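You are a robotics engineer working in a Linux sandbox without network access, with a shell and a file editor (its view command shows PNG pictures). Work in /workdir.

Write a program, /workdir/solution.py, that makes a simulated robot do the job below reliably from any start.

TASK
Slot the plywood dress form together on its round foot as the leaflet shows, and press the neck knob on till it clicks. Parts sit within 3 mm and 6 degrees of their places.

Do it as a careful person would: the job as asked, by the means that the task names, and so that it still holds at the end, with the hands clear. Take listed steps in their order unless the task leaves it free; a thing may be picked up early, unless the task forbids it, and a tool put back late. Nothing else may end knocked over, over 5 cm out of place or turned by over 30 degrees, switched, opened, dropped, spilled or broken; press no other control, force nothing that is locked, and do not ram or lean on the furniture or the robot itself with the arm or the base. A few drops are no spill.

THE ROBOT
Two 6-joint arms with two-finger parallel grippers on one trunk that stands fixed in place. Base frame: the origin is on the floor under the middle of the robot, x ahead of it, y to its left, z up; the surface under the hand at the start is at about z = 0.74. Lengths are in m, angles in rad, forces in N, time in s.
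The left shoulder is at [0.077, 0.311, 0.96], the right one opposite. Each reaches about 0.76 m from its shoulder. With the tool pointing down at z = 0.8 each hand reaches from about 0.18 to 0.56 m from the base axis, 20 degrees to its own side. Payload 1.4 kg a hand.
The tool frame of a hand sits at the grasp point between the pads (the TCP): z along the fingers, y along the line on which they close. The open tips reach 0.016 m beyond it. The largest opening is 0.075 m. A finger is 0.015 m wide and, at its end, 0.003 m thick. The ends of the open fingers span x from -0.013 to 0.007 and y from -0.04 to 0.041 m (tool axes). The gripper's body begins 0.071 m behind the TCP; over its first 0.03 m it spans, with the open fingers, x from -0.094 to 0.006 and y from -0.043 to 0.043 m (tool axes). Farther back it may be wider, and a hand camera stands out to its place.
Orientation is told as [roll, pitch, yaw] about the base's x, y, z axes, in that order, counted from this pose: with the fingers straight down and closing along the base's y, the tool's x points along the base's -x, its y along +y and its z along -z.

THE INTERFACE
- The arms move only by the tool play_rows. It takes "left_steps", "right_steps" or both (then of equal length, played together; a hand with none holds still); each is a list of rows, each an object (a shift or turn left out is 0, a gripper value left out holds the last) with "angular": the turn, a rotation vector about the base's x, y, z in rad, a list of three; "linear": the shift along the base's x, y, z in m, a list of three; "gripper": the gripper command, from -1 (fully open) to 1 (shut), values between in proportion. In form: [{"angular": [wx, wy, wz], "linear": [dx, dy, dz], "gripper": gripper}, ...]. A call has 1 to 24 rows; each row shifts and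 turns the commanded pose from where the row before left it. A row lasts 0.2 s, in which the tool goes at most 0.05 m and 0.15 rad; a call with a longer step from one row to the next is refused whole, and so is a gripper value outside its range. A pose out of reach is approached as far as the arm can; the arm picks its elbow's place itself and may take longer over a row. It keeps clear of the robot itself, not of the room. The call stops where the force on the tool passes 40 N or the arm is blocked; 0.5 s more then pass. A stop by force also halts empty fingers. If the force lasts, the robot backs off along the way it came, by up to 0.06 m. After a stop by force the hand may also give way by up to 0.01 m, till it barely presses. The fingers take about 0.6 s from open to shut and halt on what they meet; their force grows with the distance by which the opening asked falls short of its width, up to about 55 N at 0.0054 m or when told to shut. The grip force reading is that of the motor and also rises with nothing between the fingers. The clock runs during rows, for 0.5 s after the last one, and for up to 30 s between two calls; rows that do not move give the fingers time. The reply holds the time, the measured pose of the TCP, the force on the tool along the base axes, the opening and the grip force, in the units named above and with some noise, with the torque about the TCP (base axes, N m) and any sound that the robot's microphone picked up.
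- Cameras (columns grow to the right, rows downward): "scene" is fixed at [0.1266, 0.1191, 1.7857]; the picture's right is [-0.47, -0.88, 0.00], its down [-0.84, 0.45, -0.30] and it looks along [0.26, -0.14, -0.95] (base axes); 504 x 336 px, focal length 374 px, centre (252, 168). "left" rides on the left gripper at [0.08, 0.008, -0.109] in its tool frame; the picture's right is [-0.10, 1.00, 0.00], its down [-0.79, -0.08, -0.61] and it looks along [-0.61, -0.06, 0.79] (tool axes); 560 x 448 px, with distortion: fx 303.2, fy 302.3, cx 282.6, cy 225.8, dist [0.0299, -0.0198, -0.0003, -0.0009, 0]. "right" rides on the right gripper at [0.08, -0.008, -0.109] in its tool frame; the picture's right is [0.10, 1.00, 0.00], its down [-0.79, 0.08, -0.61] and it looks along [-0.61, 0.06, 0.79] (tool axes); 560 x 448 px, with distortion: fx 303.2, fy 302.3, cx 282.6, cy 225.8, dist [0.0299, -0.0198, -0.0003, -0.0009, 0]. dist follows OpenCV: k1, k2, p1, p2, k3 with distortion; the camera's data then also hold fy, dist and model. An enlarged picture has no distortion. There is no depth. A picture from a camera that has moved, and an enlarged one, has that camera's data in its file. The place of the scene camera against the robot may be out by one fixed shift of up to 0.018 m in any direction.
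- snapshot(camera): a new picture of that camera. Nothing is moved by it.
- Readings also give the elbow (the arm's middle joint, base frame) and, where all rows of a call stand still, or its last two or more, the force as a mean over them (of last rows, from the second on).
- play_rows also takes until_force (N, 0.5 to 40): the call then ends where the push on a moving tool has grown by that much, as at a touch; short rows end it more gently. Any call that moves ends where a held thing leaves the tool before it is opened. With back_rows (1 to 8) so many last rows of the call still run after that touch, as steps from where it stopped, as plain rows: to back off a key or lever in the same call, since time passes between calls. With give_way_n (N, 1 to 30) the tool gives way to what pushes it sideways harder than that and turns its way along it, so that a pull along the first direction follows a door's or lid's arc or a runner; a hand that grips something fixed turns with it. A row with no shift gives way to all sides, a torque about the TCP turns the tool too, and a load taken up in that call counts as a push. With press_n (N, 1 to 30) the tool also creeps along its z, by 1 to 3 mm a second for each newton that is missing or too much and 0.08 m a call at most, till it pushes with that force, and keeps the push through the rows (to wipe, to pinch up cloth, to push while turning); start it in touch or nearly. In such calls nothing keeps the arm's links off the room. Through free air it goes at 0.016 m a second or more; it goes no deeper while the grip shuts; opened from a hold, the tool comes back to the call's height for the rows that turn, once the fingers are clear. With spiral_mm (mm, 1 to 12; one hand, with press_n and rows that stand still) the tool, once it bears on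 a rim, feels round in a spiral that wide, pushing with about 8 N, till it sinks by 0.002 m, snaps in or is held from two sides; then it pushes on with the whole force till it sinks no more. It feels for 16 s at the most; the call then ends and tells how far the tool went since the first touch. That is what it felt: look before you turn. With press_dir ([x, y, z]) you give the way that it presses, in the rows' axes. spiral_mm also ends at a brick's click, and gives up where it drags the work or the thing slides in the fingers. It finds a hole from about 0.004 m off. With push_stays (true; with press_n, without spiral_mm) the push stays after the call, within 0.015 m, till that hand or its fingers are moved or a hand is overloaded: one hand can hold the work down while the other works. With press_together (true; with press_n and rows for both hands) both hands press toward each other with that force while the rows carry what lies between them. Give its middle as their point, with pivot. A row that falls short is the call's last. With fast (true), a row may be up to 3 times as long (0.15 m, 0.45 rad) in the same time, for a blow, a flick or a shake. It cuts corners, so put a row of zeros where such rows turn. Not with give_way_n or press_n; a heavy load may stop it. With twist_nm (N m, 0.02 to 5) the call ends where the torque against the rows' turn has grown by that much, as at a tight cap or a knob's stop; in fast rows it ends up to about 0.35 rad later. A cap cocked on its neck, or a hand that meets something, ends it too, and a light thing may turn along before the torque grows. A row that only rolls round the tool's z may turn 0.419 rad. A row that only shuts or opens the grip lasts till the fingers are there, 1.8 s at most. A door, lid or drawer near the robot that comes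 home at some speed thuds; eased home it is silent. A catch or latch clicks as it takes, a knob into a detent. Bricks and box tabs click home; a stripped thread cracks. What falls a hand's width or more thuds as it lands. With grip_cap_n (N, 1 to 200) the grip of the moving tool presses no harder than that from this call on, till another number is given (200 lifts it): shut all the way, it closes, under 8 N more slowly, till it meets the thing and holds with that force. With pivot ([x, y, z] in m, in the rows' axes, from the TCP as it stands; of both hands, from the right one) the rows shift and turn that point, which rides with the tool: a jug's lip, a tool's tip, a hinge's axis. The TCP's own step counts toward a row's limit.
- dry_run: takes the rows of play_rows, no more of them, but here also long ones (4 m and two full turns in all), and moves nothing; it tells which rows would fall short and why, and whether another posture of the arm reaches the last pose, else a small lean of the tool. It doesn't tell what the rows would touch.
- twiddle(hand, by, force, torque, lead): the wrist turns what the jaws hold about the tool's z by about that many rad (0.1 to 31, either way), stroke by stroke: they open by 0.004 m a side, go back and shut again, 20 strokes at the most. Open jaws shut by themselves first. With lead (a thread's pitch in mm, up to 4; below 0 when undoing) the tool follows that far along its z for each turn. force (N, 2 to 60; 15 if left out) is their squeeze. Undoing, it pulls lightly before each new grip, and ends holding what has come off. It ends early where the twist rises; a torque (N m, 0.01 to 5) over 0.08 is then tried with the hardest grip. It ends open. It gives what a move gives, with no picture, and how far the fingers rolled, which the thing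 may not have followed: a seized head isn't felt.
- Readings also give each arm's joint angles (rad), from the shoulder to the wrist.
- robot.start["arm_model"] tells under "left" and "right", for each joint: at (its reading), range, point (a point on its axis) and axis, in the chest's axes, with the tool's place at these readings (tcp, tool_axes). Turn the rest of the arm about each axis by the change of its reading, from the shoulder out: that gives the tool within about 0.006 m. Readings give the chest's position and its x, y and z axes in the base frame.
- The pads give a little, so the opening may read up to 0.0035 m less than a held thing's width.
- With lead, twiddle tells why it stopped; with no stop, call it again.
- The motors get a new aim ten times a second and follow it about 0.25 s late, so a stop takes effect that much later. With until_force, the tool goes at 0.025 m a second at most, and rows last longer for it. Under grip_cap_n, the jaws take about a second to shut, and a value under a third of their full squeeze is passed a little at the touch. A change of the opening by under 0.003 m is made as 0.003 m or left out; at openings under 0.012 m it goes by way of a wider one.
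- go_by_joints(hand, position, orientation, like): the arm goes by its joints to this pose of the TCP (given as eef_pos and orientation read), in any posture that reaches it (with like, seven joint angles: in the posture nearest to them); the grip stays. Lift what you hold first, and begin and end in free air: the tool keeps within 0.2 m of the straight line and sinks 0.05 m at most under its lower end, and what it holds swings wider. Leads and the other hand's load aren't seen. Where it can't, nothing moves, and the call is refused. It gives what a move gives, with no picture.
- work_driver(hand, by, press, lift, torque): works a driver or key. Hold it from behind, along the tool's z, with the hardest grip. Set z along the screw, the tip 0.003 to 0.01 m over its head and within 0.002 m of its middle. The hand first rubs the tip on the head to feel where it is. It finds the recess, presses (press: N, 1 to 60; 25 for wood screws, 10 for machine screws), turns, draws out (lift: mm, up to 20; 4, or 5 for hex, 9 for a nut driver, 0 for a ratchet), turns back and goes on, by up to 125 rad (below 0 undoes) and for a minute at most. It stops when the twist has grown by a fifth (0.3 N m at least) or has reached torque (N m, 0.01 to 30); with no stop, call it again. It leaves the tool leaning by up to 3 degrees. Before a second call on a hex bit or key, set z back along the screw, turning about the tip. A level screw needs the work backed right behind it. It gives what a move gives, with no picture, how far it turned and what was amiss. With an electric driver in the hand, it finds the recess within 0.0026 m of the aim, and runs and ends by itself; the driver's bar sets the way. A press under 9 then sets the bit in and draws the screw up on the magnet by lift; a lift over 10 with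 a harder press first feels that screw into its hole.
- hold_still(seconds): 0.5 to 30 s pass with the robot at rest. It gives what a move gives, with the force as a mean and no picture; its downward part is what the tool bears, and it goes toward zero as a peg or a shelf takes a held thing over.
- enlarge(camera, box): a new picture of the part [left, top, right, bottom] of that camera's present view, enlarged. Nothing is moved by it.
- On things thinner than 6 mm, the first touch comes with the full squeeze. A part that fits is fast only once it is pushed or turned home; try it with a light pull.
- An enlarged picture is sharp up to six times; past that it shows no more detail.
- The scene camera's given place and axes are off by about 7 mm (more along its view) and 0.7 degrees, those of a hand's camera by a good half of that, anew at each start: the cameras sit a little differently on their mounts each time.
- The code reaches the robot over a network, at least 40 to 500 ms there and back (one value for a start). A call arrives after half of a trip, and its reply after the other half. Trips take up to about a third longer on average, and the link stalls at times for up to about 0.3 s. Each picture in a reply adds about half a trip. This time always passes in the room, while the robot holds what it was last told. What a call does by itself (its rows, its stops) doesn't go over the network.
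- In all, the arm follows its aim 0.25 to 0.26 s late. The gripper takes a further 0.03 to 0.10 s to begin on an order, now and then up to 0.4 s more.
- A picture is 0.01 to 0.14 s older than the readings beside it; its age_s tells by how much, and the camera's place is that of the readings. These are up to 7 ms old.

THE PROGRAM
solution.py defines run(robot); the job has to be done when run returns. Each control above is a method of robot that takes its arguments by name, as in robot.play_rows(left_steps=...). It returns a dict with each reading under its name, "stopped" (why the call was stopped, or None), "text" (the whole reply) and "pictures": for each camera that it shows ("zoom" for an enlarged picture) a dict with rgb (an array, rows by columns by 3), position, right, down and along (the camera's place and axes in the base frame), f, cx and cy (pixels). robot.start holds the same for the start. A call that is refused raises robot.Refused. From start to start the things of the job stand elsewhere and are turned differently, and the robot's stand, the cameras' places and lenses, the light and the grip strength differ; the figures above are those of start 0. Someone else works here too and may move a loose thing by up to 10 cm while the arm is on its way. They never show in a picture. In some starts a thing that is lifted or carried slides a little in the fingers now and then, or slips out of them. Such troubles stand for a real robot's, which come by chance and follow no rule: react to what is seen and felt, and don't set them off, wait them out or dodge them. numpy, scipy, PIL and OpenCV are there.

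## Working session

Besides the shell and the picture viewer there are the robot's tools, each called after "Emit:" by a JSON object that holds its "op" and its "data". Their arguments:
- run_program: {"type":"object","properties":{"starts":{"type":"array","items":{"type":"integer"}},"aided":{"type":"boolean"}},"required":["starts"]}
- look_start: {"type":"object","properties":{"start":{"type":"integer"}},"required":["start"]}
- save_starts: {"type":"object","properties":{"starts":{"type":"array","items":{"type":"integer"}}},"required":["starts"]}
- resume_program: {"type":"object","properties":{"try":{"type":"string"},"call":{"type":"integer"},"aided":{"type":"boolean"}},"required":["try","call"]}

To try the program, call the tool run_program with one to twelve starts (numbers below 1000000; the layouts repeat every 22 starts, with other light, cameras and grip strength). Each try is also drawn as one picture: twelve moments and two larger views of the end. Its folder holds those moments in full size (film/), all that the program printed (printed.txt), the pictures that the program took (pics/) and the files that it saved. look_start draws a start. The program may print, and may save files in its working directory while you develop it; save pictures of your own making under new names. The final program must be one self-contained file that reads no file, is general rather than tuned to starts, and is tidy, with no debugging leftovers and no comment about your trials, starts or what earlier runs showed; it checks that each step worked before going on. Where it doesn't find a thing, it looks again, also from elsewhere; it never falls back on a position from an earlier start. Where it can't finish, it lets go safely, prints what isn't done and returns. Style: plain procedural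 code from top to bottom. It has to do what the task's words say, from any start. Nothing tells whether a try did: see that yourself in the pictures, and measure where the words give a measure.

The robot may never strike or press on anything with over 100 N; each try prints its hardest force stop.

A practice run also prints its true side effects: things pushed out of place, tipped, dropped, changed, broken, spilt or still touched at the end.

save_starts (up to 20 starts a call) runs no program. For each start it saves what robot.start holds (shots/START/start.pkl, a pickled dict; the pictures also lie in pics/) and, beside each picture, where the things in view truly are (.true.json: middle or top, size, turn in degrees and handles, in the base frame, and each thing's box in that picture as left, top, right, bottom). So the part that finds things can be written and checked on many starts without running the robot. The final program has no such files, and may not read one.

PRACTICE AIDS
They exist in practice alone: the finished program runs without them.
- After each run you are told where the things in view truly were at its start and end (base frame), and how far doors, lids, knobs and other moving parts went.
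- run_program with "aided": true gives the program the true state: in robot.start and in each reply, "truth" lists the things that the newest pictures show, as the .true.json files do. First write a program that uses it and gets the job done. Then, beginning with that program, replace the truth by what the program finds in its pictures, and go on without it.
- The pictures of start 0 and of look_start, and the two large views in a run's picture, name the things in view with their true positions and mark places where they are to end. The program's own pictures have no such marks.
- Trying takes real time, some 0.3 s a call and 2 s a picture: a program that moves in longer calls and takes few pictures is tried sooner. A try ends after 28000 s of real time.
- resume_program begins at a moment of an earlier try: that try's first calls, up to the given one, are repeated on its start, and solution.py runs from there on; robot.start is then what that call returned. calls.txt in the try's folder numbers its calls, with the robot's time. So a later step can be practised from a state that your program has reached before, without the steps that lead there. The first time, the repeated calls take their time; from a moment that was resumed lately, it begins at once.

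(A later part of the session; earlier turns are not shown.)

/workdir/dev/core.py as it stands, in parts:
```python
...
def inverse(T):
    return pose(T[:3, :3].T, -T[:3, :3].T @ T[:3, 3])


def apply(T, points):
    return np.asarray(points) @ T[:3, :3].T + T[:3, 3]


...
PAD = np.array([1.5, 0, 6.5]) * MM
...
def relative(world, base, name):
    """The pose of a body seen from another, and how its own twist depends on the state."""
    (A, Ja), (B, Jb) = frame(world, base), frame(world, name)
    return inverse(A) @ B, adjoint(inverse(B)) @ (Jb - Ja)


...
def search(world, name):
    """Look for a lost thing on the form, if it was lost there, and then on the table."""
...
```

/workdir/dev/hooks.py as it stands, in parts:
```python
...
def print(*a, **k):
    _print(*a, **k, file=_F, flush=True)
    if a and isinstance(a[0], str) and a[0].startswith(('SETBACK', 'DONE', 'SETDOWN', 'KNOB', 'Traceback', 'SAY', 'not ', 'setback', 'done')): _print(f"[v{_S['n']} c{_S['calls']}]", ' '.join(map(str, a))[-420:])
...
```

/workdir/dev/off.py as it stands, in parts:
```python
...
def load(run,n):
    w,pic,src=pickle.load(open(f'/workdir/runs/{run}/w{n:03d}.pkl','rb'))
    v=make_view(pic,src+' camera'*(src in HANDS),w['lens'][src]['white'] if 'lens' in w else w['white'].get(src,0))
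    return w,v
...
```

```bash
cd /workdir/dev/src; cat f_motion.py j_task.py; cat ../hooks.py
```

```text
# ---------------------------------------------------------------- motion

def cut_short(reply):
    return reply['stopped'] or 'out of reach' in reply['text']


def play(world, hand, rows):
    """Run rows in calls of an allowed length and keep track of the commanded pose; returns the last reply."""
    for k in range(0, len(rows), 24):
        reply = world['robot'].play_rows(**{hand + '_steps': rows[k:k + 24]})
        world['reply'] = {**world['reply'], **reply}
        for each in HANDS:
            note_tool(world, each, read_pose(world['reply'], each))
        if cut_short(reply):
            break
    aim = world['aim'][hand]
    for row in rows:
        aim = pose(spin(row.get('angular', 0 * X)) @ aim[:3, :3], aim[:3, 3] + row.get('linear', 0))
    world['aim'][hand] = world['told'][hand] if cut_short(reply) else aim
    return reply


def row_between(A, B, share=1):
    rotation = Rotation.from_matrix(B[:3, :3] @ A[:3, :3].T).as_rotvec()
    return {'linear': ((B - A)[:3, 3] * share).tolist(), 'angular': (rotation * share).tolist()}


def rows_between(A, B, step):
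    distance, angle = apart(A, B)
    count = int(max(distance * MM / step, np.radians(angle) / min(4 * step, 0.14))) + 1
    return [row_between(A, B, 1 / count)] * count


def follow(poses, step):
    return [row for A, B in zip(poses, poses[1:]) for row in rows_between(A, B, step)]


def set_fingers(world, hand, opening):
    """Ask for an opening and return the one reached."""
    order = float(np.clip(1 - 2 * opening / WIDEST, -1, 1))
    return play(world, hand, [{'gripper': order}])[hand + '_opening']


def lag(world, hand):
    """How many mm the tool is short of its command; the soft arm presses with a newton for every four."""
    return apart(world['told'][hand], world['aim'][hand])[0]


def slacken(world, hand):
    """Take the command back to where the tool is, so that it presses on nothing."""
    play(world, hand, rows_between(world['aim'][hand], world['told'][hand], 0.01))
    world['aim'][hand] = world['told'][hand]


def move(world, hand, rows, leeway=15):
    """Play rows and make sure that the hand followed them and still has its load."""
    stopped, name = cut_short(play(world, hand, rows)), held_by(world, hand)
    if name and world['reply'][hand + '_opening'] < MM:
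        forget(world, name)
        raise Setback(f'the {name} slipped out of the fingers')
    if stopped or lag(world, hand) > leeway:
        slacken(world, hand)
        raise Setback(f'the {hand} hand was held up')


def aim_for(world, hand, T):
    """The reading at which the tool truly has this pose."""
    return arm_chain(hand, joints_for(world, hand, T)[0])[2]


def nudge(world, hand, T, step=0.007, leeway=15):
    """Move the tool straight to a true pose."""
    move(world, hand, rows_between(world['told'][hand], aim_for(world, hand, T), step), leeway)


def settle(world, hand, T, tolerance, point=np.zeros(3)):
    """Bring a point of the tool within so many mm of where this pose has it, always from above.

    Friction holds each joint short of its aim, but by the same amount after every descent.
    """
    for gain in (1, 1, 0.8, 0.8, 0.6, 0.6):
        told, aim = world['told'][hand], aim_for(world, hand, T)
        error = (apply(aim, point) - apply(told, point)) * [1, 1, 0.3] / MM
        if np.linalg.norm(error) < tolerance and apart(told, aim)[1] < 0.2 + tolerance:
            break
        leaning = max(0, (told - world['aim'][hand])[2, 3] - 0.005)
        aim = shifted(told @ from_twist(gain * to_twist(inverse(told) @ aim)), Z * leaning)
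        over = shifted(aim, Z * 0.01)
        move(world, hand, rows_between(told, over, 0.008) + rows_between(over, aim, 0.003))


def rise(world, hand, height):
    nudge(world, hand, shifted(where(world, hand), Z * height))


def other_hand(hand):
    return next(each for each in HANDS if each != hand)


def surroundings(world, hand, ignore=(), sweep=0):
    """What a hand has to keep clear of: the things as solids, and as balls the other arm, sinking by the sweep."""
    other = other_hand(hand)
    solids = [(inverse(where(world, name)), solid, middle(world, name), radius_of(name)) for name in things(world)
              if name not in ignore and world['parent'][name] != hand for solid in SHAPES[name]['solids']]
    joints = arm_chain(other, arm_joints(other, world['told'][other])[0])[0]
    arm = np.c_[np.r_[np.linspace(joints[2], joints[3], 6), joints[4:5]], np.full(7, 0.045)]
    balls = gripper_balls(world['reply'][other + '_opening'])
    balls = np.r_[thinned(balls, 50), BALLS]
    balls = np.r_[arm, np.c_[apply(where(world, other), balls[:, :3]), balls[:, 3] + 0.015]]
    return solids, np.concatenate([balls - [0, 0, depth, 0] for depth in np.arange(0, sweep + 0.02, 0.03)])


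def clearance(around, balls, T):
    """How far balls that ride with the tool at this pose stay from the table and all around."""
    solids, other_arm = around
    points, radii = apply(T, balls[:, :3]), balls[:, 3]
    gap = (points[:, 2] - radii).min() - TABLE
    for into, solid, centre, radius in solids:
        near = np.linalg.norm(points - centre, axis=1) - radii - radius < gap
        if near.any():
            gap = min(gap, (solid_distance(solid, apply(into, points[near])) - radii[near]).min())
    few = np.r_[0:len(points):17, np.nonzero(radii > 0.02)[0]]
    between = np.linalg.norm(points[few, None] - other_arm[:, :3], axis=2) - radii[few, None] - other_arm[:, 3]
    return min(gap, between.min())


def hand_balls(world, hand):
    """The hand as it is now, with what it holds."""
    balls, name = gripper_balls(world['reply'][hand + '_opening']), held_by(world, hand)
    if not name:
        return balls
    load = apply(relative(world, hand, name)[0], thinned(SHAPES[name]['edges'], 200)[:, :3])
    return np.r_[balls, np.c_[load, np.zeros(len(load))]]


def home(hand):
    return pose(tool_axes(0, 20), (0.29, 0.42 * HANDS[hand], 0.99))


def route(world, hand, stops):
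    """The joint readings along each leg of a way through these poses; no legs if one of them is out of reach."""
    corners = [joints_for(world, hand, T) for T in stops]
    if any(margin < 0.002 and apart(T, stops[0])[0] > 1 for T, (_, margin) in zip(stops, corners)):
        return []
    return [np.linspace(a, b, 2 * int(np.abs((b - a) * [0.55, 0.5, 0.45, 0.3, 0.2, 0.13]).max() / 0.024) + 3)
            for (a, _), (b, _) in zip(corners, corners[1:]) if np.any(a != b)]


def tool_poses(world, hand, readings):
    return [world['told'][hand]] + [arm_chain(hand, joints)[2] for joints in readings]


def raised(T, height):
    return shifted(T, Z * max(0, height - T[2, 3]))


def detours(hand, start, goal):
    """Stops to try between two poses: across at the height of the higher one, at others, by way of home, at random."""
    level = min(max(start[2, 3], goal[2, 3]), 0.99) * (np.linalg.norm((goal - start)[:2, 3]) > 0.03)
    for between in ([], [home(hand)]):
        for height in sorted([level, 0, *np.arange(0.85, 1.1, 0.04)], key=lambda height: abs(height - level - 0.005)):
            yield [raised(start, height), *between, raised(goal, height)]
    for _ in range(80):
        up, down = (raised(T, RANDOM.uniform(0.75, 1)) for T in (start, goal))
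        out, back = (shifted(T, RANDOM.normal(0.2 * (home(hand) - T)[:3, 3], (0.06, 0.06, 0.02))) for T in (up, down))
        yield [up, out, back, down]


def clear_ways(world, hand, goal):
    """Ways to a pose that gain room as they leave its ends: first the roomy ones, then the tight ones."""
    start, around, balls = where(world, hand), surroundings(world, hand), hand_balls(world, hand)
    ends, tight = [(T[:3, 3], clearance(around, balls, T)) for T in (start, goal)], []
    for stops in detours(hand, start, goal):
        legs, least = route(world, hand, [start, *stops, goal]), 1
        for T in (true_tool(world, hand, joints) for leg in legs for joints in leg[1:]):
            scant, ample = (min([most] + [gap - less + slope * np.linalg.norm(T[:3, 3] - end) for end, gap in ends])
                            for most, less, slope in ((0.012, 0.003, 0.1), (0.025, 0.001, 0.2)))
            least = min(least, (clearance(around, balls, T) - scant) / (ample - scant))
            if least < 0:
                break
        if legs and least >= 1:
            yield legs
        elif legs and least >= 0:
            tight.append((least, legs))
    yield from (legs for _, legs in sorted(tight, key=lambda entry: -entry[0]))


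def arms_meet(world, hand, legs, sweep):
    """Whether the robot would meet itself on these legs, or at their end while the other hand sinks by the sweep."""
    other = other_hand(hand)
    way = tool_poses(world, hand, [joints for leg in legs for joints in thinned(leg, 18 // len(legs) + 1)[1:]])
    way.append(shifted(way[-1], unit((world['told'][other] - way[-1])[:3, 3]) * 0.015 * (sweep > 0)))
    own = [row_between(A, B) for A, B in zip(way, way[1:])]
    sinking = [{'linear': [0, 0, step]} for step in [0.012] + [-(sweep + 0.015) / 4] * 4 if sweep]
    rows = {hand + '_steps': own + [{}] * len(sinking), other + '_steps': [{}] * len(own) + sinking}
    return 'would meet' in world['robot'].dry_run(**rows)['text']


def free_way(world, hand, goal, sweep=0):
    for legs in islice(clear_ways(world, hand, goal), 3 if sweep else 8):
        if not arms_meet(world, hand, legs, sweep):
            return tool_poses(world, hand, [joints for leg in legs for joints in leg[2::2]])
    return None


def travel(world, hand, goal):
    way = free_way(world, hand, goal)
    if way is None:
        raise Setback(f'the {hand} hand has no free way')
    move(world, hand, follow(way, 0.035))
    settle(world, hand, goal, 4)


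def go_home(world, hands=HANDS):
    """Take the empty hands out of the way, the higher one first."""
    for hand in sorted(hands, key=lambda hand: -world['told'][hand][2, 3]):
        if not held_by(world, hand) and apart(where(world, hand), home(hand))[0] > 15:
            travel(world, hand, home(hand))


def face_spot(world, hand, spot, distance, elevation, headings, sweep=0):
    """Bring a hand's camera to look at a spot, as nearly from this elevation and one of these headings as it can."""
    around, balls = surroundings(world, hand, sweep=sweep), hand_balls(world, hand)
    options = [(min(abs(wrapped(heading - wish)) for wish in headings) / 25 + abs(up - elevation) / 20 + farther / 0.04,
                heading, up, distance + farther)
               for heading in range(-110, 111, 10) for up in range(10, 71, 10) for farther in (0, 0.04, 0.1, 0.18)]
    if world['reply'][hand + '_opening'] < WIDEST - 0.003 and not held_by(world, hand):
        set_fingers(world, hand, WIDEST)
    for _, heading, up, away in sorted(options):
        axes = tool_axes(heading, 67 - up)
        T = pose(axes, spot - away * turn(Z, heading) @ turn(Y, up) @ X - axes @ world['mount'][hand][:3, 3])
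        if joints_for(world, hand, T)[1] > 0.012 and clearance(around, balls, T) > 0.025:
            way = free_way(world, hand, T, sweep)
            if way:
                return move(world, hand, follow(way, 0.035))
    raise Setback(f'the {hand} camera cannot be brought to look')


def azimuth(hand, spot):
    return heading_of(spot - shoulder(hand))


# ---------------------------------------------------------------- the job

def pick_to_lay_down(world, name):
    """Pick a part up with a grip by which it can be laid down better, if need be with a spare one."""
    usual = HOLDS[name][2]
    taking = {(usual, *way): found for way, found in ways_to_take(world, name, range(-145, 146, 5)).items()}
    for width, choice in spare_grips(name).items() if name in PANELS else ():
        ways = ways_to_hold(world, name, [where(world, name)], choice, open_for(width), 0.04)
        taking.update({(width, *way): (mark - 0.4, tool) for way, (mark, tool) in ways.items()})
    if not taking:
        raise Setback(f'there is no way to take the {name}')
    way = max(taking, key=lambda way: taking[way][0] - abs(abs(way[2][0]) - 90) / 100 + whim(world) * RANDOM.random())
    pick(world, way[1], name, taking[way][1], way[0])


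def lay_down_load(world):
    for hand in HANDS:
        if held_by(world, hand):
            set_down(world, hand, held_by(world, hand))


def ready_knob(world):
    """While the table is still open, lay the knob so that it can be taken safely beside the finished form."""
    for goes_left in (3, 2, 1, 0):
        lay_down_load(world)
        for name in ('foot', 'knob'):
            if name not in things(world):
                search(world, name)
        go_home(world)
        built = built_up_to(world, 'knob')
        seating = ways_to_seat(built, 'knob', seats_for(built, 'knob'), PITCHES)
        if not goes_left or prospect(built, 'knob', where(world, 'knob'), seating) > 0.4:
            return
        pick_to_lay_down(world, 'knob')


def fetch(world, name):
    """Pick a part up, if possible with a grip that serves at its seat."""
    go_home(world)
    if name in PANELS and world['seated']:
        turn_form(world)
    taking = ways_to_take(world, name, PITCHES)
    seating = ways_to_seat(world, name, seats_for(world, name), {key[0] for _, key in taking})
    way, mark = best_way(taking, seating, whim(world))
    if mark < 0.15:
        return pick_to_lay_down(world, name)
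    pick(world, way[0], name, taking[way][1], HOLDS[name][2])


def fit(world, hand, name):
    """Seat the part that a hand holds; where its grip does not allow that or it keeps failing, lay it down."""
    go_home(world)
    seats, around, balls = seats_for(world, name), surroundings(world, hand), gripper_balls((HOLDS[name][2] + 2) * MM)
    marks = [ease(world, hand, around, balls, tool_for(world, hand, name, T), hover_of(name)) for T in seats]
    world['goes'] += 1
    if max(marks) < 0.1 or world['width'] != HOLDS[name][2] or world['goes'] % 3 == 0:
        return set_down(world, hand, name)
    bring(world, hand, name, seats[np.argmax(marks)])
    lower(world, hand, name)
    let_go(world, hand, name, SEATS[name][0], SEATS[name][3][0] * MM if name in HOOPS else 0.04)
    if not watch(world, hand, name) or not sits(world, name):
        attach(world, name, None)
        raise Setback(f'the {name} did not stay in its seat')
    world['seated'].append(name)


def sits(world, name):
    _, height, aside, angle = misfit(world, name)
    return height < (3.5 if name == 'knob' and not world['clicked'] else 2) and aside < 2.5 and angle < 4


def inspect(world, aside=0):
    """Look at the form with each free hand, so many degrees aside from its shoulder; returns what was seen."""
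    seen, spot = set(), middle(world, 'foot') + Z * 0.08
    for hand in free_hands(world, spot):
        go_home(world, [other_hand(hand)])
        face_spot(world, hand, spot, 0.34, 25, [azimuth(hand, spot) + aside * HANDS[hand]])
        seen |= look(world, hand, form(world))
    return seen


def draw_back(world):
    """Take each hand off whatever it was at."""
    for hand in HANDS:
        slacken(world, hand)
        name = held_by(world, hand)
        if name:
            set_fingers(world, hand, 0)
            lift_clear(world, hand, name, 0)
            loosen(world, name, (5, 5, 5, 3, 3, 3))
            look(world, hand, [name])
        elif clearance(surroundings(world, hand), hand_balls(world, hand), where(world, hand)) < 0.02:
            set_fingers(world, hand, world['reply'][hand + '_opening'] + 0.006)
            rise(world, hand, 0.04)


def recover(world, name):
    """Draw the hands back, and find out anew where the form and the part are."""
    draw_back(world)
    if 'foot' not in things(world):
        return
    seen, top = inspect(world), form(world)[-1]
    if len(seen) < len(form(world)) / 2 or 'foot' not in seen and len(seen) < 2:
        search_form(world)
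    elif top != 'foot' and len(free_hands(world, Z)) == 2 and not (top in seen and sits(world, top)):
        name = world['seated'].pop()
        attach(world, name, None)
    if name in things(world) and not world['parent'][name]:
        spot = middle(world, name)
        hand = free_hands(world, spot)[0]
        go_home(world, [other_hand(hand)])
        face_spot(world, hand, spot, 0.3, 40, [azimuth(hand, spot) / 2])
        if name not in look(world, hand, [name], form(world)):
            forget(world, name)


def advance(world, name):
    """Do the next thing that brings a part nearer to its seat."""
    if 'foot' not in things(world):
        search(world, 'foot')
    elif name not in things(world):
        search(world, name)
    elif name in world['seated']:
        press_knob(world)
    elif world['parent'][name] in HANDS:
        fit(world, world['parent'][name], name)
    elif sits(world, name):
        attach(world, name, SEATS[name][0])
        world['seated'].append(name)
    else:
        fetch(world, name)


def report(world):
    """Have a last look at the form and say what is not done."""
    seen = set()
    for aside in (0, 35):
        if not seen >= set(world['seated']):
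            seen |= inspect(world, aside)
    unfitted = [name for name in SEATS if name not in world['seated'] or name in seen and not sits(world, name)]
    unseen = [name for name in world['seated'] if name not in seen]
    for what, names in (('not done: not in its seat', unfitted), ('not confirmed by the last look', unseen)):
        if names:
            print(f'{what}: {", ".join(names)}')
    print('done: the knob has clicked' if world['clicked'] else 'not done: the knob has not clicked')


def attempt(world, step, *arguments):
    """Run a step; true if it went through."""
    try:
        step(world, *arguments)
        return True
    except (Setback, world['robot'].Refused, ValueError) as setback:
        print(f'setback: {setback}')
        world['setbacks'].append(len(world['seated']))
        return False


def run(robot):
    world = new_world(robot)
    wake_up(world)
    attempt(world, survey)
    for _ in range(4):
        if attempt(world, ready_knob):
            break
        attempt(world, recover, 'knob')
    attempt(world, lay_down_load)
    for _ in range(80):
        name = next((name for name in SEATS if name not in world['seated']), 'knob')
        if world['clicked'] or len(world['setbacks']) > 15:
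            break
        if not attempt(world, advance, name):
            attempt(world, recover, name)
    for _ in range(3):
        if attempt(world, lay_down_load):
            break
        attempt(world, draw_back)
    attempt(world, report)
    attempt(world, go_home)


# ================= dev hooks =================
import pickle as _pk, time as _time, copy as _copy, os as _os, traceback as _tb
np.set_printoptions(precision=2, suppress=True, linewidth=200)
_S = dict(n=0, view=None, im=None, t0=_time.time(), truth=None, calls=0)
_LOG = []; _print = print; _F = open('log.txt', 'w')
def print(*a, **k):
    _print(*a, **k, file=_F, flush=True)
    if a and isinstance(a[0], str) and a[0].startswith(('SETBACK', 'DONE', 'SETDOWN', 'KNOB', 'Traceback', 'SAY', 'not ', 'setback', 'done')): _print(f"[v{_S['n']} c{_S['calls']}]", ' '.join(map(str, a))[-420:])
_TRUE = {'weighted round foot': 'foot', 'short skirt panel': 'short skirt', 'tall skirt panel': 'tall skirt', 'wide bodice panel': 'wide bodice', 'narrow bodice panel': 'narrow bodice', 'large hoop': 'large hoop', 'middle hoop': 'middle hoop', 'small hoop': 'small hoop', 'neck knob': 'knob'}
def _state(world):
    return _copy.deepcopy({k: ({a: b for a, b in v.items() if a not in ('pictures', 'truth', 'arm_model')} if k == 'reply' else v) for k, v in world.items() if k != 'robot'})
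def _flush():
    if _S['im'] is not None:
        im = _S['im'][::-1, ::-1] if _S['view']['camera'] != 'scene' else _S['im']
        im = np.ascontiguousarray(im[:, :, ::-1]); cv2.putText(im, str(_S['n']), (3, 22), 0, 0.8, (0, 0, 255), 2)
        cv2.imwrite(f"v{_S['n']:03d}.jpg", im, [cv2.IMWRITE_JPEG_QUALITY, 90])
_make_view, _take_view, _measure, _observe, _find_in, _play = make_view, take_view, measure, observe, find_in, play
def make_view(picture, camera, white):
    _S['pic'] = picture
    return _make_view(picture, camera, white)
def take_view(world, source, points):
    view = _take_view(world, source, points); _flush()
    _S['n'] += 1; _S['calls'] += 1; _S['view'] = view; _S['im'] = view['rgb'].copy()
    _pk.dump((dict(_state(world), truth=_S['truth']), _S['pic'], source), open(f"w{_S['n']:03d}.pkl", 'wb'))
    print(f"-- view {_S['n']} {source} f={view['f']:.0f} call {_S['calls']} t={_time.time() - _S['t0']:.0f}")
    return view
def measure(view, name, T, covariance, racked, others):
    m = _measure(view, name, T, covariance, racked, others); _S['m'] = m; _S.setdefault('ms', []).append((round(float(m['support']), 2), round(float(m['colour']), 2), round(float(m['share']), 2)))
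    return m
def _draw(world, view, name, T, colour):
    if _S['im'] is None: return
    E = visible(view, name, T, name in world['racked'], screens(world, view['camera'], name))[0]
    for u, v in project(view, apply(T, E[:, :3])): cv2.circle(_S['im'], (int(u * 16), int(v * 16)), 6, colour, -1, cv2.LINE_AA, 4)
_take_in = take_in
def take_in(world, camera, name, match):
    _S['m'] = match; return _take_in(world, camera, name, match)
def observe(world, view, name, doubts=(0.7, 3)):
    _S['ms'] = []; T0 = relative(world, view['camera'], name)[0]; ok = _observe(world, view, name, doubts); m = _S['m']
    if 'pose' in m:
        e = to_twist(inverse(T0) @ m['pose']); _draw(world, view, name, m['pose'], (0, 0, 255) if ok else (255, 0, 0))
        print(f"   {'saw ' if ok else 'MISS'} {name} n{len(_S['ms'])} sup {m['support']:.2f} col {m['colour']:.2f} share {m['share']:.2f} off", np.degrees(e[:3]), e[3:] * 1000)
    return ok
def find_in(world, view, name, *a):
    _S['ms'] = []; t = _time.time(); ok = _find_in(world, view, name, *a)
    if ok: _draw(world, view, name, relative(world, view['camera'], name)[0], (0, 255, 0))
    if ok or _S['ms']: print(f"   {'FOUND' if ok else 'no'} {name}", _S['ms'], f'{_time.time() - t:.1f}s', *([middle(world, name) * 1000, round(np.degrees(np.arccos(where(world, name)[2, 2])))] if ok else []))
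    return ok
_arms_meet = arms_meet
def arms_meet(world, hand, way, sweep):
    r = _arms_meet(world, hand, way, sweep); _S['calls'] += 1
    if 'short' in _S['dry']: print('   DRY', hand, r, _S['dry'][:300].replace('\n', ' | '))
    return r
def play(world, hand, rows, **options):
    r = _play(world, hand, rows, **options); _S['calls'] += (len(rows) + 23) // 24
    s = sum(np.array(x.get('linear', [0, 0, 0.])) for x in rows) * 1000
    print(f"   play {hand} {len(rows)} rows", s, rows[-1].get('gripper', ''), 'at', np.array(r[hand + '_eef_pos']) * 1000, 'F', r[hand + '_contact_force'], 'open', r[hand + '_opening'], f'lag {lag(world, hand):.0f}', r['stopped'] or '', r.get('heard') or '', [l for l in r['text'].split('\n') if 'reach' in l or 'left the' in l] or '')
    if r['stopped'] or 'out of reach' in r['text']: print('SAY', r['stopped'], [l for l in r['text'].split('\n') if 'reach' in l])
    return r
def _report(world):
    for t in world['robot'].start.get('truth', []):
        n = _TRUE.get(t['name'])
        if n in things(world): print('  start truth', n, (middle(world, n) - t['centre']) * 1000, t['tilt'])
    for h in HANDS: print(h, 'joints', np.degrees(world['x'][SLOTS[h + ' joints']]), 'cam', world['x'][SLOTS[h + ' camera']][3:] * 1000, 'base', np.degrees(world['x'][SLOTS[h + ' base']][:3]), world['x'][SLOTS[h + ' base']][3:] * 1000)
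_new_world, _run = new_world, run
class _Proxy:
    def __init__(self, robot): self._r = robot
    def __getattr__(self, k):
        f = getattr(self._r, k)
        if k == 'dry_run':
            def d(**kw):
                r = f(**kw); _S['dry'] = r['text']; return r
            return d
        if k not in ('enlarge', 'snapshot'): return f
        def g(**kw):
            r = f(**kw); _S['truth'] = {_TRUE.get(t['name']): t for t in r.get('truth', [])}; return r
        return g
_watch = watch
def watch(world, hand, name):
    ok = _watch(world, hand, name); t = _S['truth']; base = SEATS[name][0]
    print('LOWER', name, ok, 'h %.1f aside %.2f angle %.2f' % misfit(world, name)[1:], f'lag {lag(world, hand):.1f}')
    if t and name in t and base in t:
        d = np.array(t[name]['centre']) - t[base]['centre']; R = where(world, name)[:3, :3]
        print('   TRUE-ERR (part axes)', (middle(world, name) - middle(world, base) - d) @ R * 1000, 'true rel', d @ R * 1000, 'tilts', t[name]['tilt'], t[base]['tilt'])
    return ok
_pick, _let_go, _turn_form, _lower0 = pick, let_go, turn_form, lower
def pick(world, hand, name, tool, width):
    G = inverse(where(world, name)) @ tool
    print('PLAN', name, hand, 'width', width, 'grip pitch', round(np.degrees(np.arccos(np.clip(-G[2, 2], -1, 1)))), 'heading', round(heading_of(tool[:3, 1]) - 90), 'tool tilt', round(np.degrees(np.arccos(-tool[2, 2]))), 'part tilt', round(np.degrees(np.arccos(np.clip(where(world, name)[2, 2], -1, 1)))))
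    return _pick(world, hand, name, tool, width)
def let_go(world, hand, name, parent, lift):
    if not parent: print('SETDOWN', name, middle(world, name), round(askew(name, where(world, name)[:3, :3])))
    return _let_go(world, hand, name, parent, lift)
def turn_form(world):
    a = world['turned']; _turn_form(world)
    if a != world['turned']: print('SAY turned', world['turned'])
def _resume(robot, run, n=None):
    world = _pk.load(open(f'/workdir/runs/{run}/' + (f'w{n:03d}.pkl' if n else 'wend.pkl'), 'rb'))
    world = world[0] if n else world
    world['robot'] = _Proxy(robot); _S['world'] = world; _S['n'] = 500
    world.setdefault('width', 0); world.setdefault('goes', 0)
    if 'lens' not in world:
        world['lens'] = {s: dict(f=374. if s == 'scene' else 303.2, centre=np.array((252., 168) if s == 'scene' else (282.6, 225.8)), size=np.array((504, 336) if s == 'scene' else (560, 448)), white=world['white'][s]) for s in world['white']}
    return world
def new_world(robot):
    _S['world'] = _new_world(_Proxy(robot)); return _S['world']
def run(robot):
    try: (_test if '_test' in globals() else _run)(robot)
    except Exception: print(_tb.format_exc())
    finally: _flush(); _pk.dump(_state(_S['world']), open('wend.pkl', 'wb')); _print('views', _S['n'], 'calls', _S['calls'], 'real', round(_time.time() - _S['t0']), 'sim', _S['world']['reply']['time_s'])
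```

```bash
cd /workdir/runs; for s in 1012 1017 1019 1022; do echo "=== $s"; grep -n -B14 -A3 "left the\|slipped" 031_start$s/log.txt | grep -v "saw \|^--$" | cut -c1-230 | head -60; done
```

```text
=== 1012
393-   play right 1 rows [0. 0. 0.] 0.09333333333333327 at [ 301.2 -416.4  998.4] F [0.4, -0.2, 0.4] open 0.0338 lag 2   
394-   play right 28 rows [ 169.53  194.74 -186.61]  at [ 470.9 -222.5  814.4] F [0.7, -0.5, 1.9] open 0.0338 lag 4   
395--- view 79 right f=676 call 211 t=345
399-   play right 4 rows [ -0.9    0.14 -22.7 ]  at [ 468.9 -222.1  789.5] F [-1.3, -0.4, 2.0] open 0.0338 lag 2   
400--- view 80 right f=699 call 213 t=347
402-   play right 3 rows [  0.99   0.51 -18.24]  at [ 469.5 -220.8  772.5] F [1.5, -1.1, 2.8] open 0.0338 lag 3   
403-   play right 1 rows [0. 0. 0.] 1.0 at [ 470.5 -221.7  772.7] F [0.1, -0.5, 1.1] open 0.0113 lag 3   
404-   play right 6 rows [ 0.38 -0.04 40.15]  at [ 469.2 -222.3  808.2] F [0.2, 0.9, -2.0] open 0.0113 lag 2   
405--- view 81 right f=655 call 217 t=351
407:   play right 39 rows [-33.07 236.17  97.98]  at [ 475.6 -221.3  914.4] F [0.1, -0.4, -2.7] open 0.0 lag 0 stopped in row 7 (right hand): the held thing left the tool; the commanded pose is now the measured one  ['stopped in r
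408:SAY stopped in row 7 (right hand): the held thing left the tool; the commanded pose is now the measured one []
409:setback: the middle hoop slipped out of the fingers
410-   play left 1 rows [-0.25 -0.83 -0.39]  at [290.4 428.1 987.1] F [1.6, 1.2, 0.6] open 0.075 lag 1   
411-   play right 1 rows [-0.2  0.4 -0.4]  at [ 475.3 -220.8  913.8] F [0.1, 0.0, 0.8] open 0.0 lag 0   
412-   play right 23 rows [-173.69 -197.81   80.45]  at [ 302.1 -419.   994.9] F [0.3, 1.2, -0.7] open 0.0 lag 1   
=== 1017
425-   play right 29 rows [-262.22 -245.66  107.33]  at [ 295.1 -428.6  996.2] F [0.6, -1.1, 1.2] open 0.075 lag 2   
426-PLAN large hoop right width 12 grip pitch 40 heading 3 tool tilt 40 part tilt 0
427-   play right 1 rows [0. 0. 0.] 0.09333333333333327 at [ 293.9 -428.2  995.8] F [0.1, 1.6, -1.6] open 0.0336 lag 3   
428-   play right 27 rows [ 310.89  212.83 -181.96]  at [ 607.1 -214.5  817.9] F [0.2, -0.1, 1.4] open 0.0336 lag 3   
429--- view 89 right f=526 call 228 t=407
431-   play right 4 rows [ -3.36   0.63 -24.94]  at [ 604.7 -214.4  793.1] F [-1.9, -1.2, 0.6] open 0.0336 lag 3   
432--- view 90 right f=527 call 230 t=409
434-   play right 3 rows [ -0.97   1.12 -19.92]  at [ 603.8 -213.6  772.7] F [0.4, 0.2, 1.7] open 0.0336 lag 3   
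435-   play right 1 rows [0. 0. 0.] 1.0 at [ 603.8 -214.1  772.9] F [-0.1, -0.7, -0.8] open 0.0115 lag 3   
436-   play right 6 rows [ 0.   -0.12 40.07]  at [ 600.  -214.5  804.9] F [1.0, -0.9, -1.3] open 0.0115 lag 6   
437--- view 91 right f=518 call 234 t=413
439:   play right 17 rows [-73.99 232.75 102.24]  at [ 605.7 -212.2  920.2] F [0.6, -0.3, -2.0] open 0.0 lag 0 stopped in row 6 (right hand): the held thing left the tool; the commanded pose is now the measured one  ['stopped in r
440:SAY stopped in row 6 (right hand): the held thing left the tool; the commanded pose is now the measured one []
441:setback: the large hoop slipped out of the fingers
442-   play left 1 rows [ 0.98 -3.5   2.94]  at [ 299.9  414.8 1000. ] F [0.2, -1.1, -0.8] open 0.0398 lag 4   
443-   play right 1 rows [ 0.  -0.2 -0.9]  at [ 605.7 -212.4  919.3] F [-0.9, -0.6, -0.8] open 0.0 lag 0   
444-   play right 1 rows [0. 0. 0.] -1.0 at [ 605.7 -212.8  919.3] F [0.4, 0.6, 0.6] open 0.0745 lag 0   
=== 1019
298-   play right 6 rows [ 0.07 -0.11 40.05]  at [ 610.2 -120.7  796.5] F [-5.4, -2.2, -0.5] open 0.011 lag 7   
299--- view 60 right f=518 call 188 t=319
301--- view 61 scene f=608 call 189 t=327
303-   MISS short skirt n2 sup 0.59 col 1.00 share 0.64 off [-1.52 -1.44 -4.79] [ 0.18 -2.68 -0.41]
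307-   MISS small hoop n2 sup 0.50 col 0.99 share 1.00 off [ 0.15 -0.09 -0.67] [ 0.54  0.18 -0.09]
312:   play right 24 rows [-311.8    88.8    -9.95]  at [ 592.7 -108.8  855.1] F [-0.1, 0.3, -0.2] open 0.0 lag 0 stopped in row 5 (right hand): the held thing left the tool; the commanded pose is now the measured one  ['stopped i
313:SAY stopped in row 5 (right hand): the held thing left the tool; the commanded pose is now the measured one []
314:setback: the large hoop slipped out of the fingers
315-   play left 1 rows [-0.94 -2.18 -1.26]  at [285.4 417.6 990.3] F [0.4, 0.3, 0.6] open 0.0398 lag 1   
316-   play right 1 rows [0.  0.  0.1]  at [ 592.7 -108.8  855.2] F [0.3, 1.5, -0.4] open 0.0 lag 0   
317-   play right 32 rows [-302.53 -310.49  136.76]  at [ 292.  -417.9  993.9] F [2.1, 0.0, 2.0] open 0.0 lag 3   
488-   play left 19 rows [-134.07  242.98   81.8 ]  at [284.5 417.8 985.6] F [1.3, 1.6, 0.4] open 0.0748 lag 3   
489-   play right 36 rows [-153.38 -507.65   94.4 ]  at [ 289.5 -419.2 1000. ] F [1.7, -0.9, 2.6] open 0.0174 lag 3   
490-PLAN middle hoop right width 12 grip pitch 50 heading -3 tool tilt 50 part tilt 0
491-   play right 1 rows [0. 0. 0.] 0.09333333333333327 at [ 289.3 -419.5  999.9] F [1.9, -0.3, 0.2] open 0.0343 lag 2   
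492-   play right 27 rows [ 187.19  164.55 -194.08]  at [ 476.6 -256.1  807.4] F [1.4, 0.8, 1.7] open 0.0343 lag 3   
493--- view 90 right f=688 call 287 t=522
496-   play right 4 rows [ -0.27   0.26 -22.73]  at [ 476.1 -255.1  784.5] F [0.4, 0.7, 0.5] open 0.0343 lag 3   
497--- view 91 right f=711 call 289 t=525
499-   play right 3 rows [ -0.08  -0.41 -20.08]  at [ 475.6 -254.6  763.6] F [-1.6, -0.1, 1.7] open 0.0343 lag 3   
500-   play right 6 rows [ 0.44 -0.89  0.9 ]  at [ 475.6 -255.9  764.6] F [-0.2, 0.0, 1.4] open 0.0343 lag 3   
501-   play right 1 rows [0. 0. 0.] 1.0 at [ 475.6 -256.1  764.7] F [-1.3, 0.8, 1.0] open 0.0117 lag 3   
502:   play right 6 rows [ 0.39  0.26 40.26]  at [ 475.7 -254.4  792.2] F [-2.0, -0.5, -1.2] open 0.0 lag 0 stopped in row 5 (right hand): the held thing left the tool; the commanded pose is now the measured one  ['stopped in row 
503:SAY stopped in row 5 (right hand): the held thing left the tool; the commanded pose is now the measured one []
504:setback: the middle hoop slipped out of the fingers
505-   play left 1 rows [-1.57 -0.9  -0.69]  at [283.5 417.1 985. ] F [0.6, 1.4, 1.4] open 0.0748 lag 2   
506-   play right 1 rows [ 0.  -0.3 -0.2]  at [ 475.5 -255.   791.9] F [-0.2, 0.3, -0.2] open 0.0 lag 0   
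507-   play right 27 rows [-186.68 -165.29  202.26]  at [ 289.6 -420.5  992.8] F [-0.2, 0.7, -0.3] open 0.0 lag 2   
=== 1022
455-LOWER large hoop True h -0.0 aside 0.31 angle 0.24 lag 5.6
456-   play left 20 rows [-214.84  253.4    78.88]  at [288.8 418.9 988.7] F [3.6, 1.3, 1.9] open 0.0749 lag 1   
457-   play right 35 rows [-218.12 -483.64  103.06]  at [ 291.1 -416.7  993.4] F [0.1, 0.8, -0.3] open 0.0171 lag 2   
458-PLAN middle hoop right width 12 grip pitch 50 heading -6 tool tilt 50 part tilt 0
459-   play right 1 rows [0. 0. 0.] 0.09333333333333327 at [ 289.8 -416.3  993.2] F [-0.1, 0.6, 0.7] open 0.034 lag 1   
460-   play right 28 rows [ 179.04  185.24 -196.29]  at [ 469.4 -229.9  798.4] F [-1.5, -1.1, 3.0] open 0.034 lag 2   
461--- view 94 right f=691 call 258 t=442
464-   play right 4 rows [ -1.14  -0.23 -21.99]  at [ 468.4 -230.8  776.4] F [-0.5, -0.4, 0.6] open 0.034 lag 2   
465--- view 95 right f=704 call 260 t=444
467-   play right 3 rows [ -0.65  -0.25 -19.73]  at [ 467.2 -230.7  755.7] F [0.5, -0.5, 1.3] open 0.034 lag 1   
468-   play right 1 rows [0. 0. 0.] 1.0 at [ 468.  -230.7  756.2] F [0.3, -0.7, 1.5] open 0.0116 lag 2   
469:   play right 6 rows [ 0.38 -0.13 40.02]  at [ 466.  -231.1  783.8] F [0.5, -0.1, 0.2] open 0.0 lag 0 stopped in row 5 (right hand): the held thing left the tool; the commanded pose is now the measured one  ['stopped in row 5 
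470:SAY stopped in row 5 (right hand): the held thing left the tool; the commanded pose is now the measured one []
471:setback: the middle hoop slipped out of the fingers
472-   play left 1 rows [-1.27 -1.26 -0.24]  at [287.9 418.  988.8] F [-0.4, 1.1, -0.6] open 0.0749 lag 1   
473-   play right 1 rows [0. 0. 0.]  at [ 466.  -231.1  783.8] F [1.0, -0.7, -0.3] open 0.0 lag 0   
474-   play right 29 rows [-177.86 -184.12  203.84]  at [ 286.8 -415.4  987.2] F [-1.8, 1.7, -2.4] open 0.0 lag 1   
```

```bash
cd /workdir/runs; ls -d */ | awk -F_ '{print $1}' | sort | uniq -c | tr '\n' ' '; echo; grep -l "slipped" */printed.txt; ls 031_start1012 | grep -v "^[vw][0-9]"; cat 031_start1012/printed.txt
```

```text
      1 002       5 003       1 004       1 005       1 006       3 007       2 008       1 009       1 010       1 011       1 012       1 013       1 014       1 015       1 016       1 017       1 018       6 019       1 020       1 021       6 022       6 023       4 024       1 025      12 026       8 027       1 028       1 029       4 030      12 031 
024_start11/printed.txt
024_start14/printed.txt
024_start7/printed.txt
024_start9/printed.txt
030_start11/printed.txt
030_start3/printed.txt
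030_start7/printed.txt
031_start1012/printed.txt
031_start1017/printed.txt
031_start1019/printed.txt
031_start1022/printed.txt
calls.txt
film
film.png
log.txt
pics
printed.txt
solution.py
wend.pkl
[v29 c91] SAY turned 16
[v81 c220] SAY stopped in row 7 (right hand): the held thing left the tool; the commanded pose is now the measured one []
[v81 c220] setback: the middle hoop slipped out of the fingers
[v185 c522] done: the knob has clicked
views 185 calls 525 real 764 sim 774.1
```

```bash
cd /workdir/dev; cat off.py | head -30; cat > hoopstats.py <<'E'
import sys,glob,re,pickle
from core import *
np.set_printoptions(precision=1,suppress=True,linewidth=200)
for run in sorted(glob.glob('/workdir/runs/026_*')+glob.glob('/workdir/runs/031_*')):
    L=open(run+'/log.txt').read().split('\n')
    for i,l in enumerate(L):
        if l.startswith('PLAN') and ('large hoop' in l or 'middle hoop' in l):
            name=' '.join(l.split()[1:3]); hand=l.split()[3]
            views=[];slip=False;op=None;closed=False;vb=None
            for m in L[i+1:i+80]:
                if m.startswith('PLAN') or m.startswith('LOWER'):break
                if '] 1.0 at' in m and not closed: closed=True; op=re.search(r'open (\S+)',m).group(1)
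                if m.startswith('-- view'):
                    if closed: views.append(int(m.split()[2]))
                if 'slipped' in m: slip=True;break
            s=''
            if views:
                try:
                    w=pickle.load(open(f'{run}/w{views[0]+1:03d}.pkl','rb'))[0]
                    if slip or w['parent'].get(name)!=hand:
                        w=pickle.load(open(f'{run}/w{views[0]:03d}.pkl','rb'))[0]; s='(before look)'
                    G=inverse(relative(w,hand,name)[0])
                    s+=f" pad in hoop {apply(G,PAD)*1000} pitch {np.degrees(np.arccos(-G[2,2])):.0f} ytilt {np.degrees(np.arcsin(G[2,1])):.1f}"
                except Exception as e: s=repr(e)
            print(run[-13:],name,hand,re.search(r'pitch \d+',l).group(0),op,'SLIP' if slip else '    ',views[:1],s)
E
python3 hoopstats.py
```

```text
# offline helpers
import pickle,sys,time,types,os,glob
sys.path.insert(0,'/workdir/dev'); import core as S
from core import *
np.set_printoptions(precision=2, suppress=True, linewidth=200)
def load(run,n):
    w,pic,src=pickle.load(open(f'/workdir/runs/{run}/w{n:03d}.pkl','rb'))
    v=make_view(pic,src+' camera'*(src in HANDS),w['lens'][src]['white'] if 'lens' in w else w['white'].get(src,0))
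    return w,v
def draw(v,items,scale=2,flip=True,crop=None):
    im=cv2.resize(v['rgb'],None,fx=scale,fy=scale,interpolation=cv2.INTER_CUBIC)
    for pts,col in items:
        for u,vv in (project(v,pts)+0.5)*scale-0.5: cv2.circle(im,(int(u*16),int(vv*16)),12,col,-1,cv2.LINE_AA,4)
    if crop is not None:
        c=(project(v,crop)*scale); a=np.maximum(c.min(0).astype(int)-30,0); b=c.max(0).astype(int)+30
        im=im[a[1]:b[1],a[0]:b[0]]
    return im[::-1,::-1] if flip else im
def save(path,*ims):
    h=max(i.shape[0] for i in ims)
    cv2.imwrite(path,np.hstack([np.pad(i,((0,h-i.shape[0]),(0,0),(0,0))) for i in ims])[:,:,::-1])
def edge_score(v,name,T,racked,others,sel=None):
    """mean closeness of model edges to picture edges after a pose fit"""
    E=visible(v,name,T,racked,others)[0]
    if len(E)<20: return 0,T
    cov=about(np.eye(4),middle_of(name),(2,2,2,3,3,3))
    seen,_,sup=fit_edges(v,E,T,np.zeros(6),cov)
    P=apply(seen,E[:,:3]); fin=max(0.8,0.22*MM*v['f']/P[:,2].mean())
    off,sure=edge_offsets(v,project(v,P),edge_normals(seen,E)[0],fin)
    return np.mean(sure*np.exp(-0.5*(off/fin/0.7)**2)),seen
def refit(name,make,p,steps,cases,rounds=3):Traceback (most recent call last):
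  File "/workdir/dev/hoopstats.py", line 25, in <module>
    print(run[-13:],name,hand,re.search(r'pitch \d+',l).group(0),op,'SLIP' if slip else '    ',views[:1],s)
                              ^^^^^^^^^^^^^^^^^^^^^^^^^^^^^^^
AttributeError: 'NoneType' object has no attribute 'group'
```

```bash
cd /workdir/dev; grep -h "^PLAN.*hoop" ../runs/026_start1*/log.txt | head -4; sed -i "s/re.search(r'pitch \\\\d+',l).group(0)/l[16:60]/" hoopstats.py; python3 hoopstats.py
```

```text
PLAN large hoop ('right', (45, -47.8)) 0.85 0.96 heading 2 tilt 0
PLAN middle hoop ('right', (50, -36.8)) 0.57 0.96 heading -7 tilt 0
PLAN middle hoop ('right', (45, -36.8)) 0.5 0.85 heading 75 tilt 0
PLAN small hoop ('right', (40, 0)) 0.94 0.96 heading -8 tilt 0
/026_start101 large hoop ('right', ('right', (45, -47.8)) 0.85 0.96 heading 2 t 0.0114      [59] KeyError("('right',")
/026_start101 middle hoop ('right',  ('right', (50, -36.8)) 0.57 0.96 heading -7 0.0112      [74] KeyError("('right',")
/026_start101 middle hoop ('right',  ('right', (45, -36.8)) 0.5 0.85 heading 75  0.0099      [79] KeyError("('right',")
s/026_start12 large hoop ('right', ('right', (40, -47.8)) 0.67 0.96 heading 3 t 0.0113      [62] KeyError("('right',")
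s/026_start12 middle hoop ('right',  ('right', (50, -36.8)) 0.53 0.96 heading -2 0.0119      [79] KeyError("('right',")
s/026_start15 large hoop ('right', ('right', (45, -47.8)) 0.83 0.96 heading 7 t 0.011      [89] KeyError("('right',")
s/026_start15 middle hoop ('left',  ('left', (50, -36.8)) 0.57 0.96 heading -3  0.0119      [106] KeyError("('left',")
s/026_start16 large hoop ('right', ('right', (45, -47.8)) 0.85 0.96 heading 8 t 0.0112      [45] KeyError("('right',")
s/026_start16 middle hoop ('right',  ('right', (50, -36.8)) 0.57 0.96 heading 3  0.0115      [62] KeyError("('right',")
s/026_start16 middle hoop ('left',  ('left', (50, 36.8)) 0.55 0.71 heading -89  0.0109      [67] KeyError("('left',")
s/026_start16 middle hoop ('left',  ('left', (50, 36.8)) 0.54 0.67 heading -49  None      [] 
s/026_start16 middle hoop ('right',  ('right', (45, 36.8)) 0.51 0.96 heading 51  0.0098      [77] KeyError("('right',")
s/026_start17 large hoop ('right', ('right', (45, -47.8)) 0.84 0.96 heading 2 t 0.0114      [69] KeyError("('right',")
s/026_start17 middle hoop ('right',  ('right', (50, -36.8)) 0.57 0.96 heading -8 0.0117      [90] KeyError("('right',")
s/026_start17 middle hoop ('right',  ('right', (50, -36.8)) 0.56 0.79 heading -2 0.0102      [95] KeyError("('right',")
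s/026_start18 large hoop ('right', ('right', (40, -47.8)) 0.65 0.96 heading 4 t 0.0113      [76] KeyError("('right',")
s/026_start18 middle hoop ('right',  ('right', (50, -36.8)) 0.53 0.96 heading -6 0.0108      [95] KeyError("('right',")
s/026_start19 large hoop ('right', ('right', (45, -47.8)) 0.84 0.96 heading 3 t 0.0115      [66] KeyError("('right',")
s/026_start19 middle hoop ('right',  ('right', (50, -36.8)) 0.57 0.96 heading -7 0.0115      [87] KeyError("('right',")
/026_start202 large hoop ('right', ('right', (45, -47.8)) 0.83 0.96 heading 7 t 0.0108      [59] KeyError("('right',")
/026_start202 middle hoop ('right',  ('right', (50, -36.8)) 0.57 0.96 heading 7  0.0115      [80] KeyError("('right',")
/026_start202 middle hoop ('left',  ('left', (55, -36.8)) 0.64 0.84 heading -75 0.0108      [85] KeyError("('left',")
/026_start202 middle hoop ('right',  ('right', (50, -36.8)) 0.55 0.72 heading -2 0.0096      [90] KeyError("('right',")
/026_start303 large hoop ('right', ('right', (45, -47.8)) 0.84 0.96 heading 2 t 0.0115      [63] KeyError("('right',")
/026_start303 middle hoop ('right',  ('right', (50, 36.8)) 0.57 0.96 heading 2 t 0.0115      [78] KeyError("('right',")
/026_start404 large hoop ('right', ('right', (40, -47.8)) 0.68 0.96 heading 3 t 0.0114      [63] KeyError("('right',")
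/026_start404 middle hoop ('right',  ('right', (50, 36.8)) 0.55 0.96 heading 3 t 0.0118      [84] KeyError("('right',")
/026_start505 large hoop ('right', ('right', (45, -47.8)) 0.84 0.96 heading 2 t 0.0117      [85] KeyError("('right',")
/026_start505 middle hoop ('right',  ('right', (50, -36.8)) 0.57 0.96 heading -8 0.0117      [102] KeyError("('right',")
/026_start606 large hoop ('right', ('right', (40, -47.8)) 0.68 1.0 heading 3 ti 0.0114      [61] KeyError("('right',")
/026_start606 middle hoop ('right',  ('right', (50, 36.8)) 0.53 0.98 heading 3 t 0.0118      [80] KeyError("('right',")
031_start1012 large hoop right right width 12 grip pitch 45 heading 7 tool  0.011      [60]  pad in hoop [-0.  47.5  2.6] pitch 44 ytilt 0.6
031_start1012 middle hoop right  right width 12 grip pitch 50 heading -3 too 0.0113 SLIP [81] (before look) pad in hoop [ 6.9 36.1  4.3] pitch 50 ytilt 0.2
031_start1012 middle hoop right  right width 12 grip pitch 50 heading 5 tool 0.0115      [87]  pad in hoop [ -1.6 -36.2   3. ] pitch 49 ytilt -1.6
031_start1013 large hoop right right width 12 grip pitch 45 heading 7 tool  0.0108      [66]  pad in hoop [-1.1 47.6  1.8] pitch 45 ytilt 1.2
031_start1013 middle hoop right  right width 12 grip pitch 50 heading -8 too 0.0113      [83]  pad in hoop [-0.3 36.1  3. ] pitch 49 ytilt 0.1
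031_start1014 large hoop right right width 12 grip pitch 45 heading 2 tool  0.0116      [72]  pad in hoop [  7.5 -47.1   2.2] pitch 45 ytilt -1.9
031_start1014 middle hoop right  right width 12 grip pitch 50 heading 2 tool 0.0116      [93]  pad in hoop [  5.8 -36.    3.4] pitch 50 ytilt -0.7
031_start1015 large hoop right right width 12 grip pitch 45 heading 3 tool  0.0115      [56]  pad in hoop [-8.7 46.7  2.5] pitch 45 ytilt 0.3
031_start1015 middle hoop right  right width 12 grip pitch 50 heading -7 too 0.0114      [81]  pad in hoop [-0.5 36.2  3.4] pitch 50 ytilt 2.4
031_start1016 large hoop right right width 12 grip pitch 45 heading 2 tool  0.0114      [71]  pad in hoop [-8.6 46.8  2.8] pitch 45 ytilt 1.9
031_start1016 middle hoop right  right width 12 grip pitch 50 heading -3 too 0.0114      [90]  pad in hoop [ 6.3 35.9  3.6] pitch 50 ytilt 0.8
031_start1017 large hoop right right width 12 grip pitch 40 heading 3 tool  0.0115 SLIP [91] (before look) pad in hoop [-8.4 46.4  2.6] pitch 40 ytilt -0.0
031_start1017 large hoop right right width 12 grip pitch 40 heading -12 too 0.0099      [97]  pad in hoop [ -9.6 -46.5   3.3] pitch 38 ytilt -0.8
031_start1017 middle hoop right  right width 12 grip pitch 50 heading 7 tool 0.0115      [118]  pad in hoop [ -0.5 -36.1   3.2] pitch 50 ytilt -0.1
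031_start1018 large hoop right right width 12 grip pitch 45 heading 2 tool  0.0117      [58]  pad in hoop [-7.6 46.8  2.8] pitch 45 ytilt 1.1
031_start1018 middle hoop right  right width 12 grip pitch 50 heading 7 tool 0.0117      [73]  pad in hoop [-0.5 36.   2.7] pitch 49 ytilt 2.2
031_start1019 large hoop right right width 12 grip pitch 40 heading 7 tool  0.011 SLIP [60] (before look) pad in hoop [ 1.3 48.9  3.9] pitch 40 ytilt 0.1
031_start1019 large hoop right right width 12 grip pitch 40 heading 4 tool  0.0095      [67]  pad in hoop [-0.2 47.8 11.6] pitch 40 ytilt -0.0
031_start1019 middle hoop right  right width 12 grip pitch 50 heading -3 too 0.0117 SLIP [] 
031_start1019 middle hoop right  right width 12 grip pitch 50 heading 6 tool 0.0108      [97]  pad in hoop [  0.7 -36.1   5.6] pitch 49 ytilt 3.0
031_start1020 large hoop right right width 12 grip pitch 40 heading 3 tool  0.0114      [56]  pad in hoop [-8.7 46.6  2.8] pitch 40 ytilt 0.2
031_start1020 middle hoop right  right width 12 grip pitch 50 heading 3 tool 0.0118      [75]  pad in hoop [  7.1 -35.7   2.8] pitch 50 ytilt -2.1
031_start1021 large hoop right right width 12 grip pitch 45 heading 3 tool  0.0116      [49]  pad in hoop [  8.  -46.9   1.7] pitch 45 ytilt -0.1
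031_start1021 middle hoop right  right width 12 grip pitch 50 heading 2 tool 0.0118      [66]  pad in hoop [  7.  -35.7   1.8] pitch 50 ytilt -1.6
031_start1022 large hoop right right width 12 grip pitch 45 heading 3 tool  0.011      [77]  pad in hoop [-6.3 46.9  4.9] pitch 46 ytilt 3.4
031_start1022 middle hoop right  right width 12 grip pitch 50 heading -6 too 0.0116 SLIP [] 
031_start1022 middle hoop right  right width 12 grip pitch 50 heading -4 too 0.0099      [101]  pad in hoop [ 1.7 35.9  6.8] pitch 49 ytilt 3.6
031_start1030 large hoop right right width 12 grip pitch 40 heading 3 tool  0.0112      [77]  pad in hoop [-7.8 46.9  4.4] pitch 40 ytilt 1.5
031_start1030 large hoop left left width 12 grip pitch 45 heading -82 tool 0.0094      [82]  pad in hoop [47.6 -0.1  9.7] pitch 45 ytilt -0.1
031_start1030 middle hoop right  right width 12 grip pitch 50 heading -7 too 0.0107      [101]  pad in hoop [ 0.  36.7  5.5] pitch 49 ytilt -3.8
```

```bash
cd /workdir/runs; grep -c "left the tool" */log.txt | grep -v ":0"; diff <(sed -n '/^def take(/,/^def watch/p' ../dev/src_026/i_handling.py) <(sed -n '/^def take(/,/^def watch/p' ../dev/src/i_handling.py); diff <(sed -n '/^def off_the_floor/,/^def ease/p' ../dev/src_026/h_grips.py) <(sed -n '/^def off_the_floor/,/^def ease/p' ../dev/src/h_grips.py); grep -n "finger_force\|grip" 031_start1012/calls.txt | head -5; sed -n 214,222p 031_start1012/calls.txt | cut -c1-400
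```

```text
028_start9/log.txt:2
031_start1012/log.txt:2
031_start1017/log.txt:2
031_start1019/log.txt:4
031_start1022/log.txt:2
1c1
< def take(world, hand, name, tool):
---
> def take(world, hand, name, tool, width):
4c4
<     set_fingers(world, hand, open_width(name))
---
>     set_fingers(world, hand, open_for(width))
18,20c18,20
<     width = set_fingers(world, hand, 0)
<     if not -5 < width / MM - HOLDS[name][2] < 3:
<         set_fingers(world, hand, open_width(name))
---
>     world['width'], world['goes'] = width, 0
>     if not max(1, width - 5) < set_fingers(world, hand, 0) / MM < width + 3:
>         set_fingers(world, hand, open_for(width))
30c30
< def pick(world, hand, name, tool):
---
> def pick(world, hand, name, tool, width):
32c32
<     take(world, hand, name, tool)
---
>     take(world, hand, name, tool, width)
1,4c1,5
< def off_the_floor(around, balls, T):
<     """The tool's pose raised till the fingertips just reach what a low part lies on."""
<     gap = clearance(around, balls[balls[:, 2] > 0], T) if T[2, 3] < TABLE + 0.03 else 1
<     return shifted(T, Z * np.clip(-gap, 0, 7 * MM))
---
> def off_the_floor(name, T, G, balls):
>     """The tool's pose for a grip on a part, raised till the fingertips just reach the floor if the part lies on one."""
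>     floor = apply(T, SHAPES[name]['edges'][:, :3])[:, 2].min()
>     depth = floor - apply(T @ G, balls[balls[:, 2] > 0, :3])[:, 2].min()
>     return shifted(T @ G, Z * np.clip(depth, 0, 7 * MM) * (floor < TABLE + 0.012))
214 315.0 s play_rows
215 316.0 s play_rows
216 317.8 s play_rows
217 317.8 s enlarge
218 318.5 s dry_run
219 320.3 s play_rows
220 321.1 s play_rows
221 321.8 s play_rows
222 321.9 s dry_run
```

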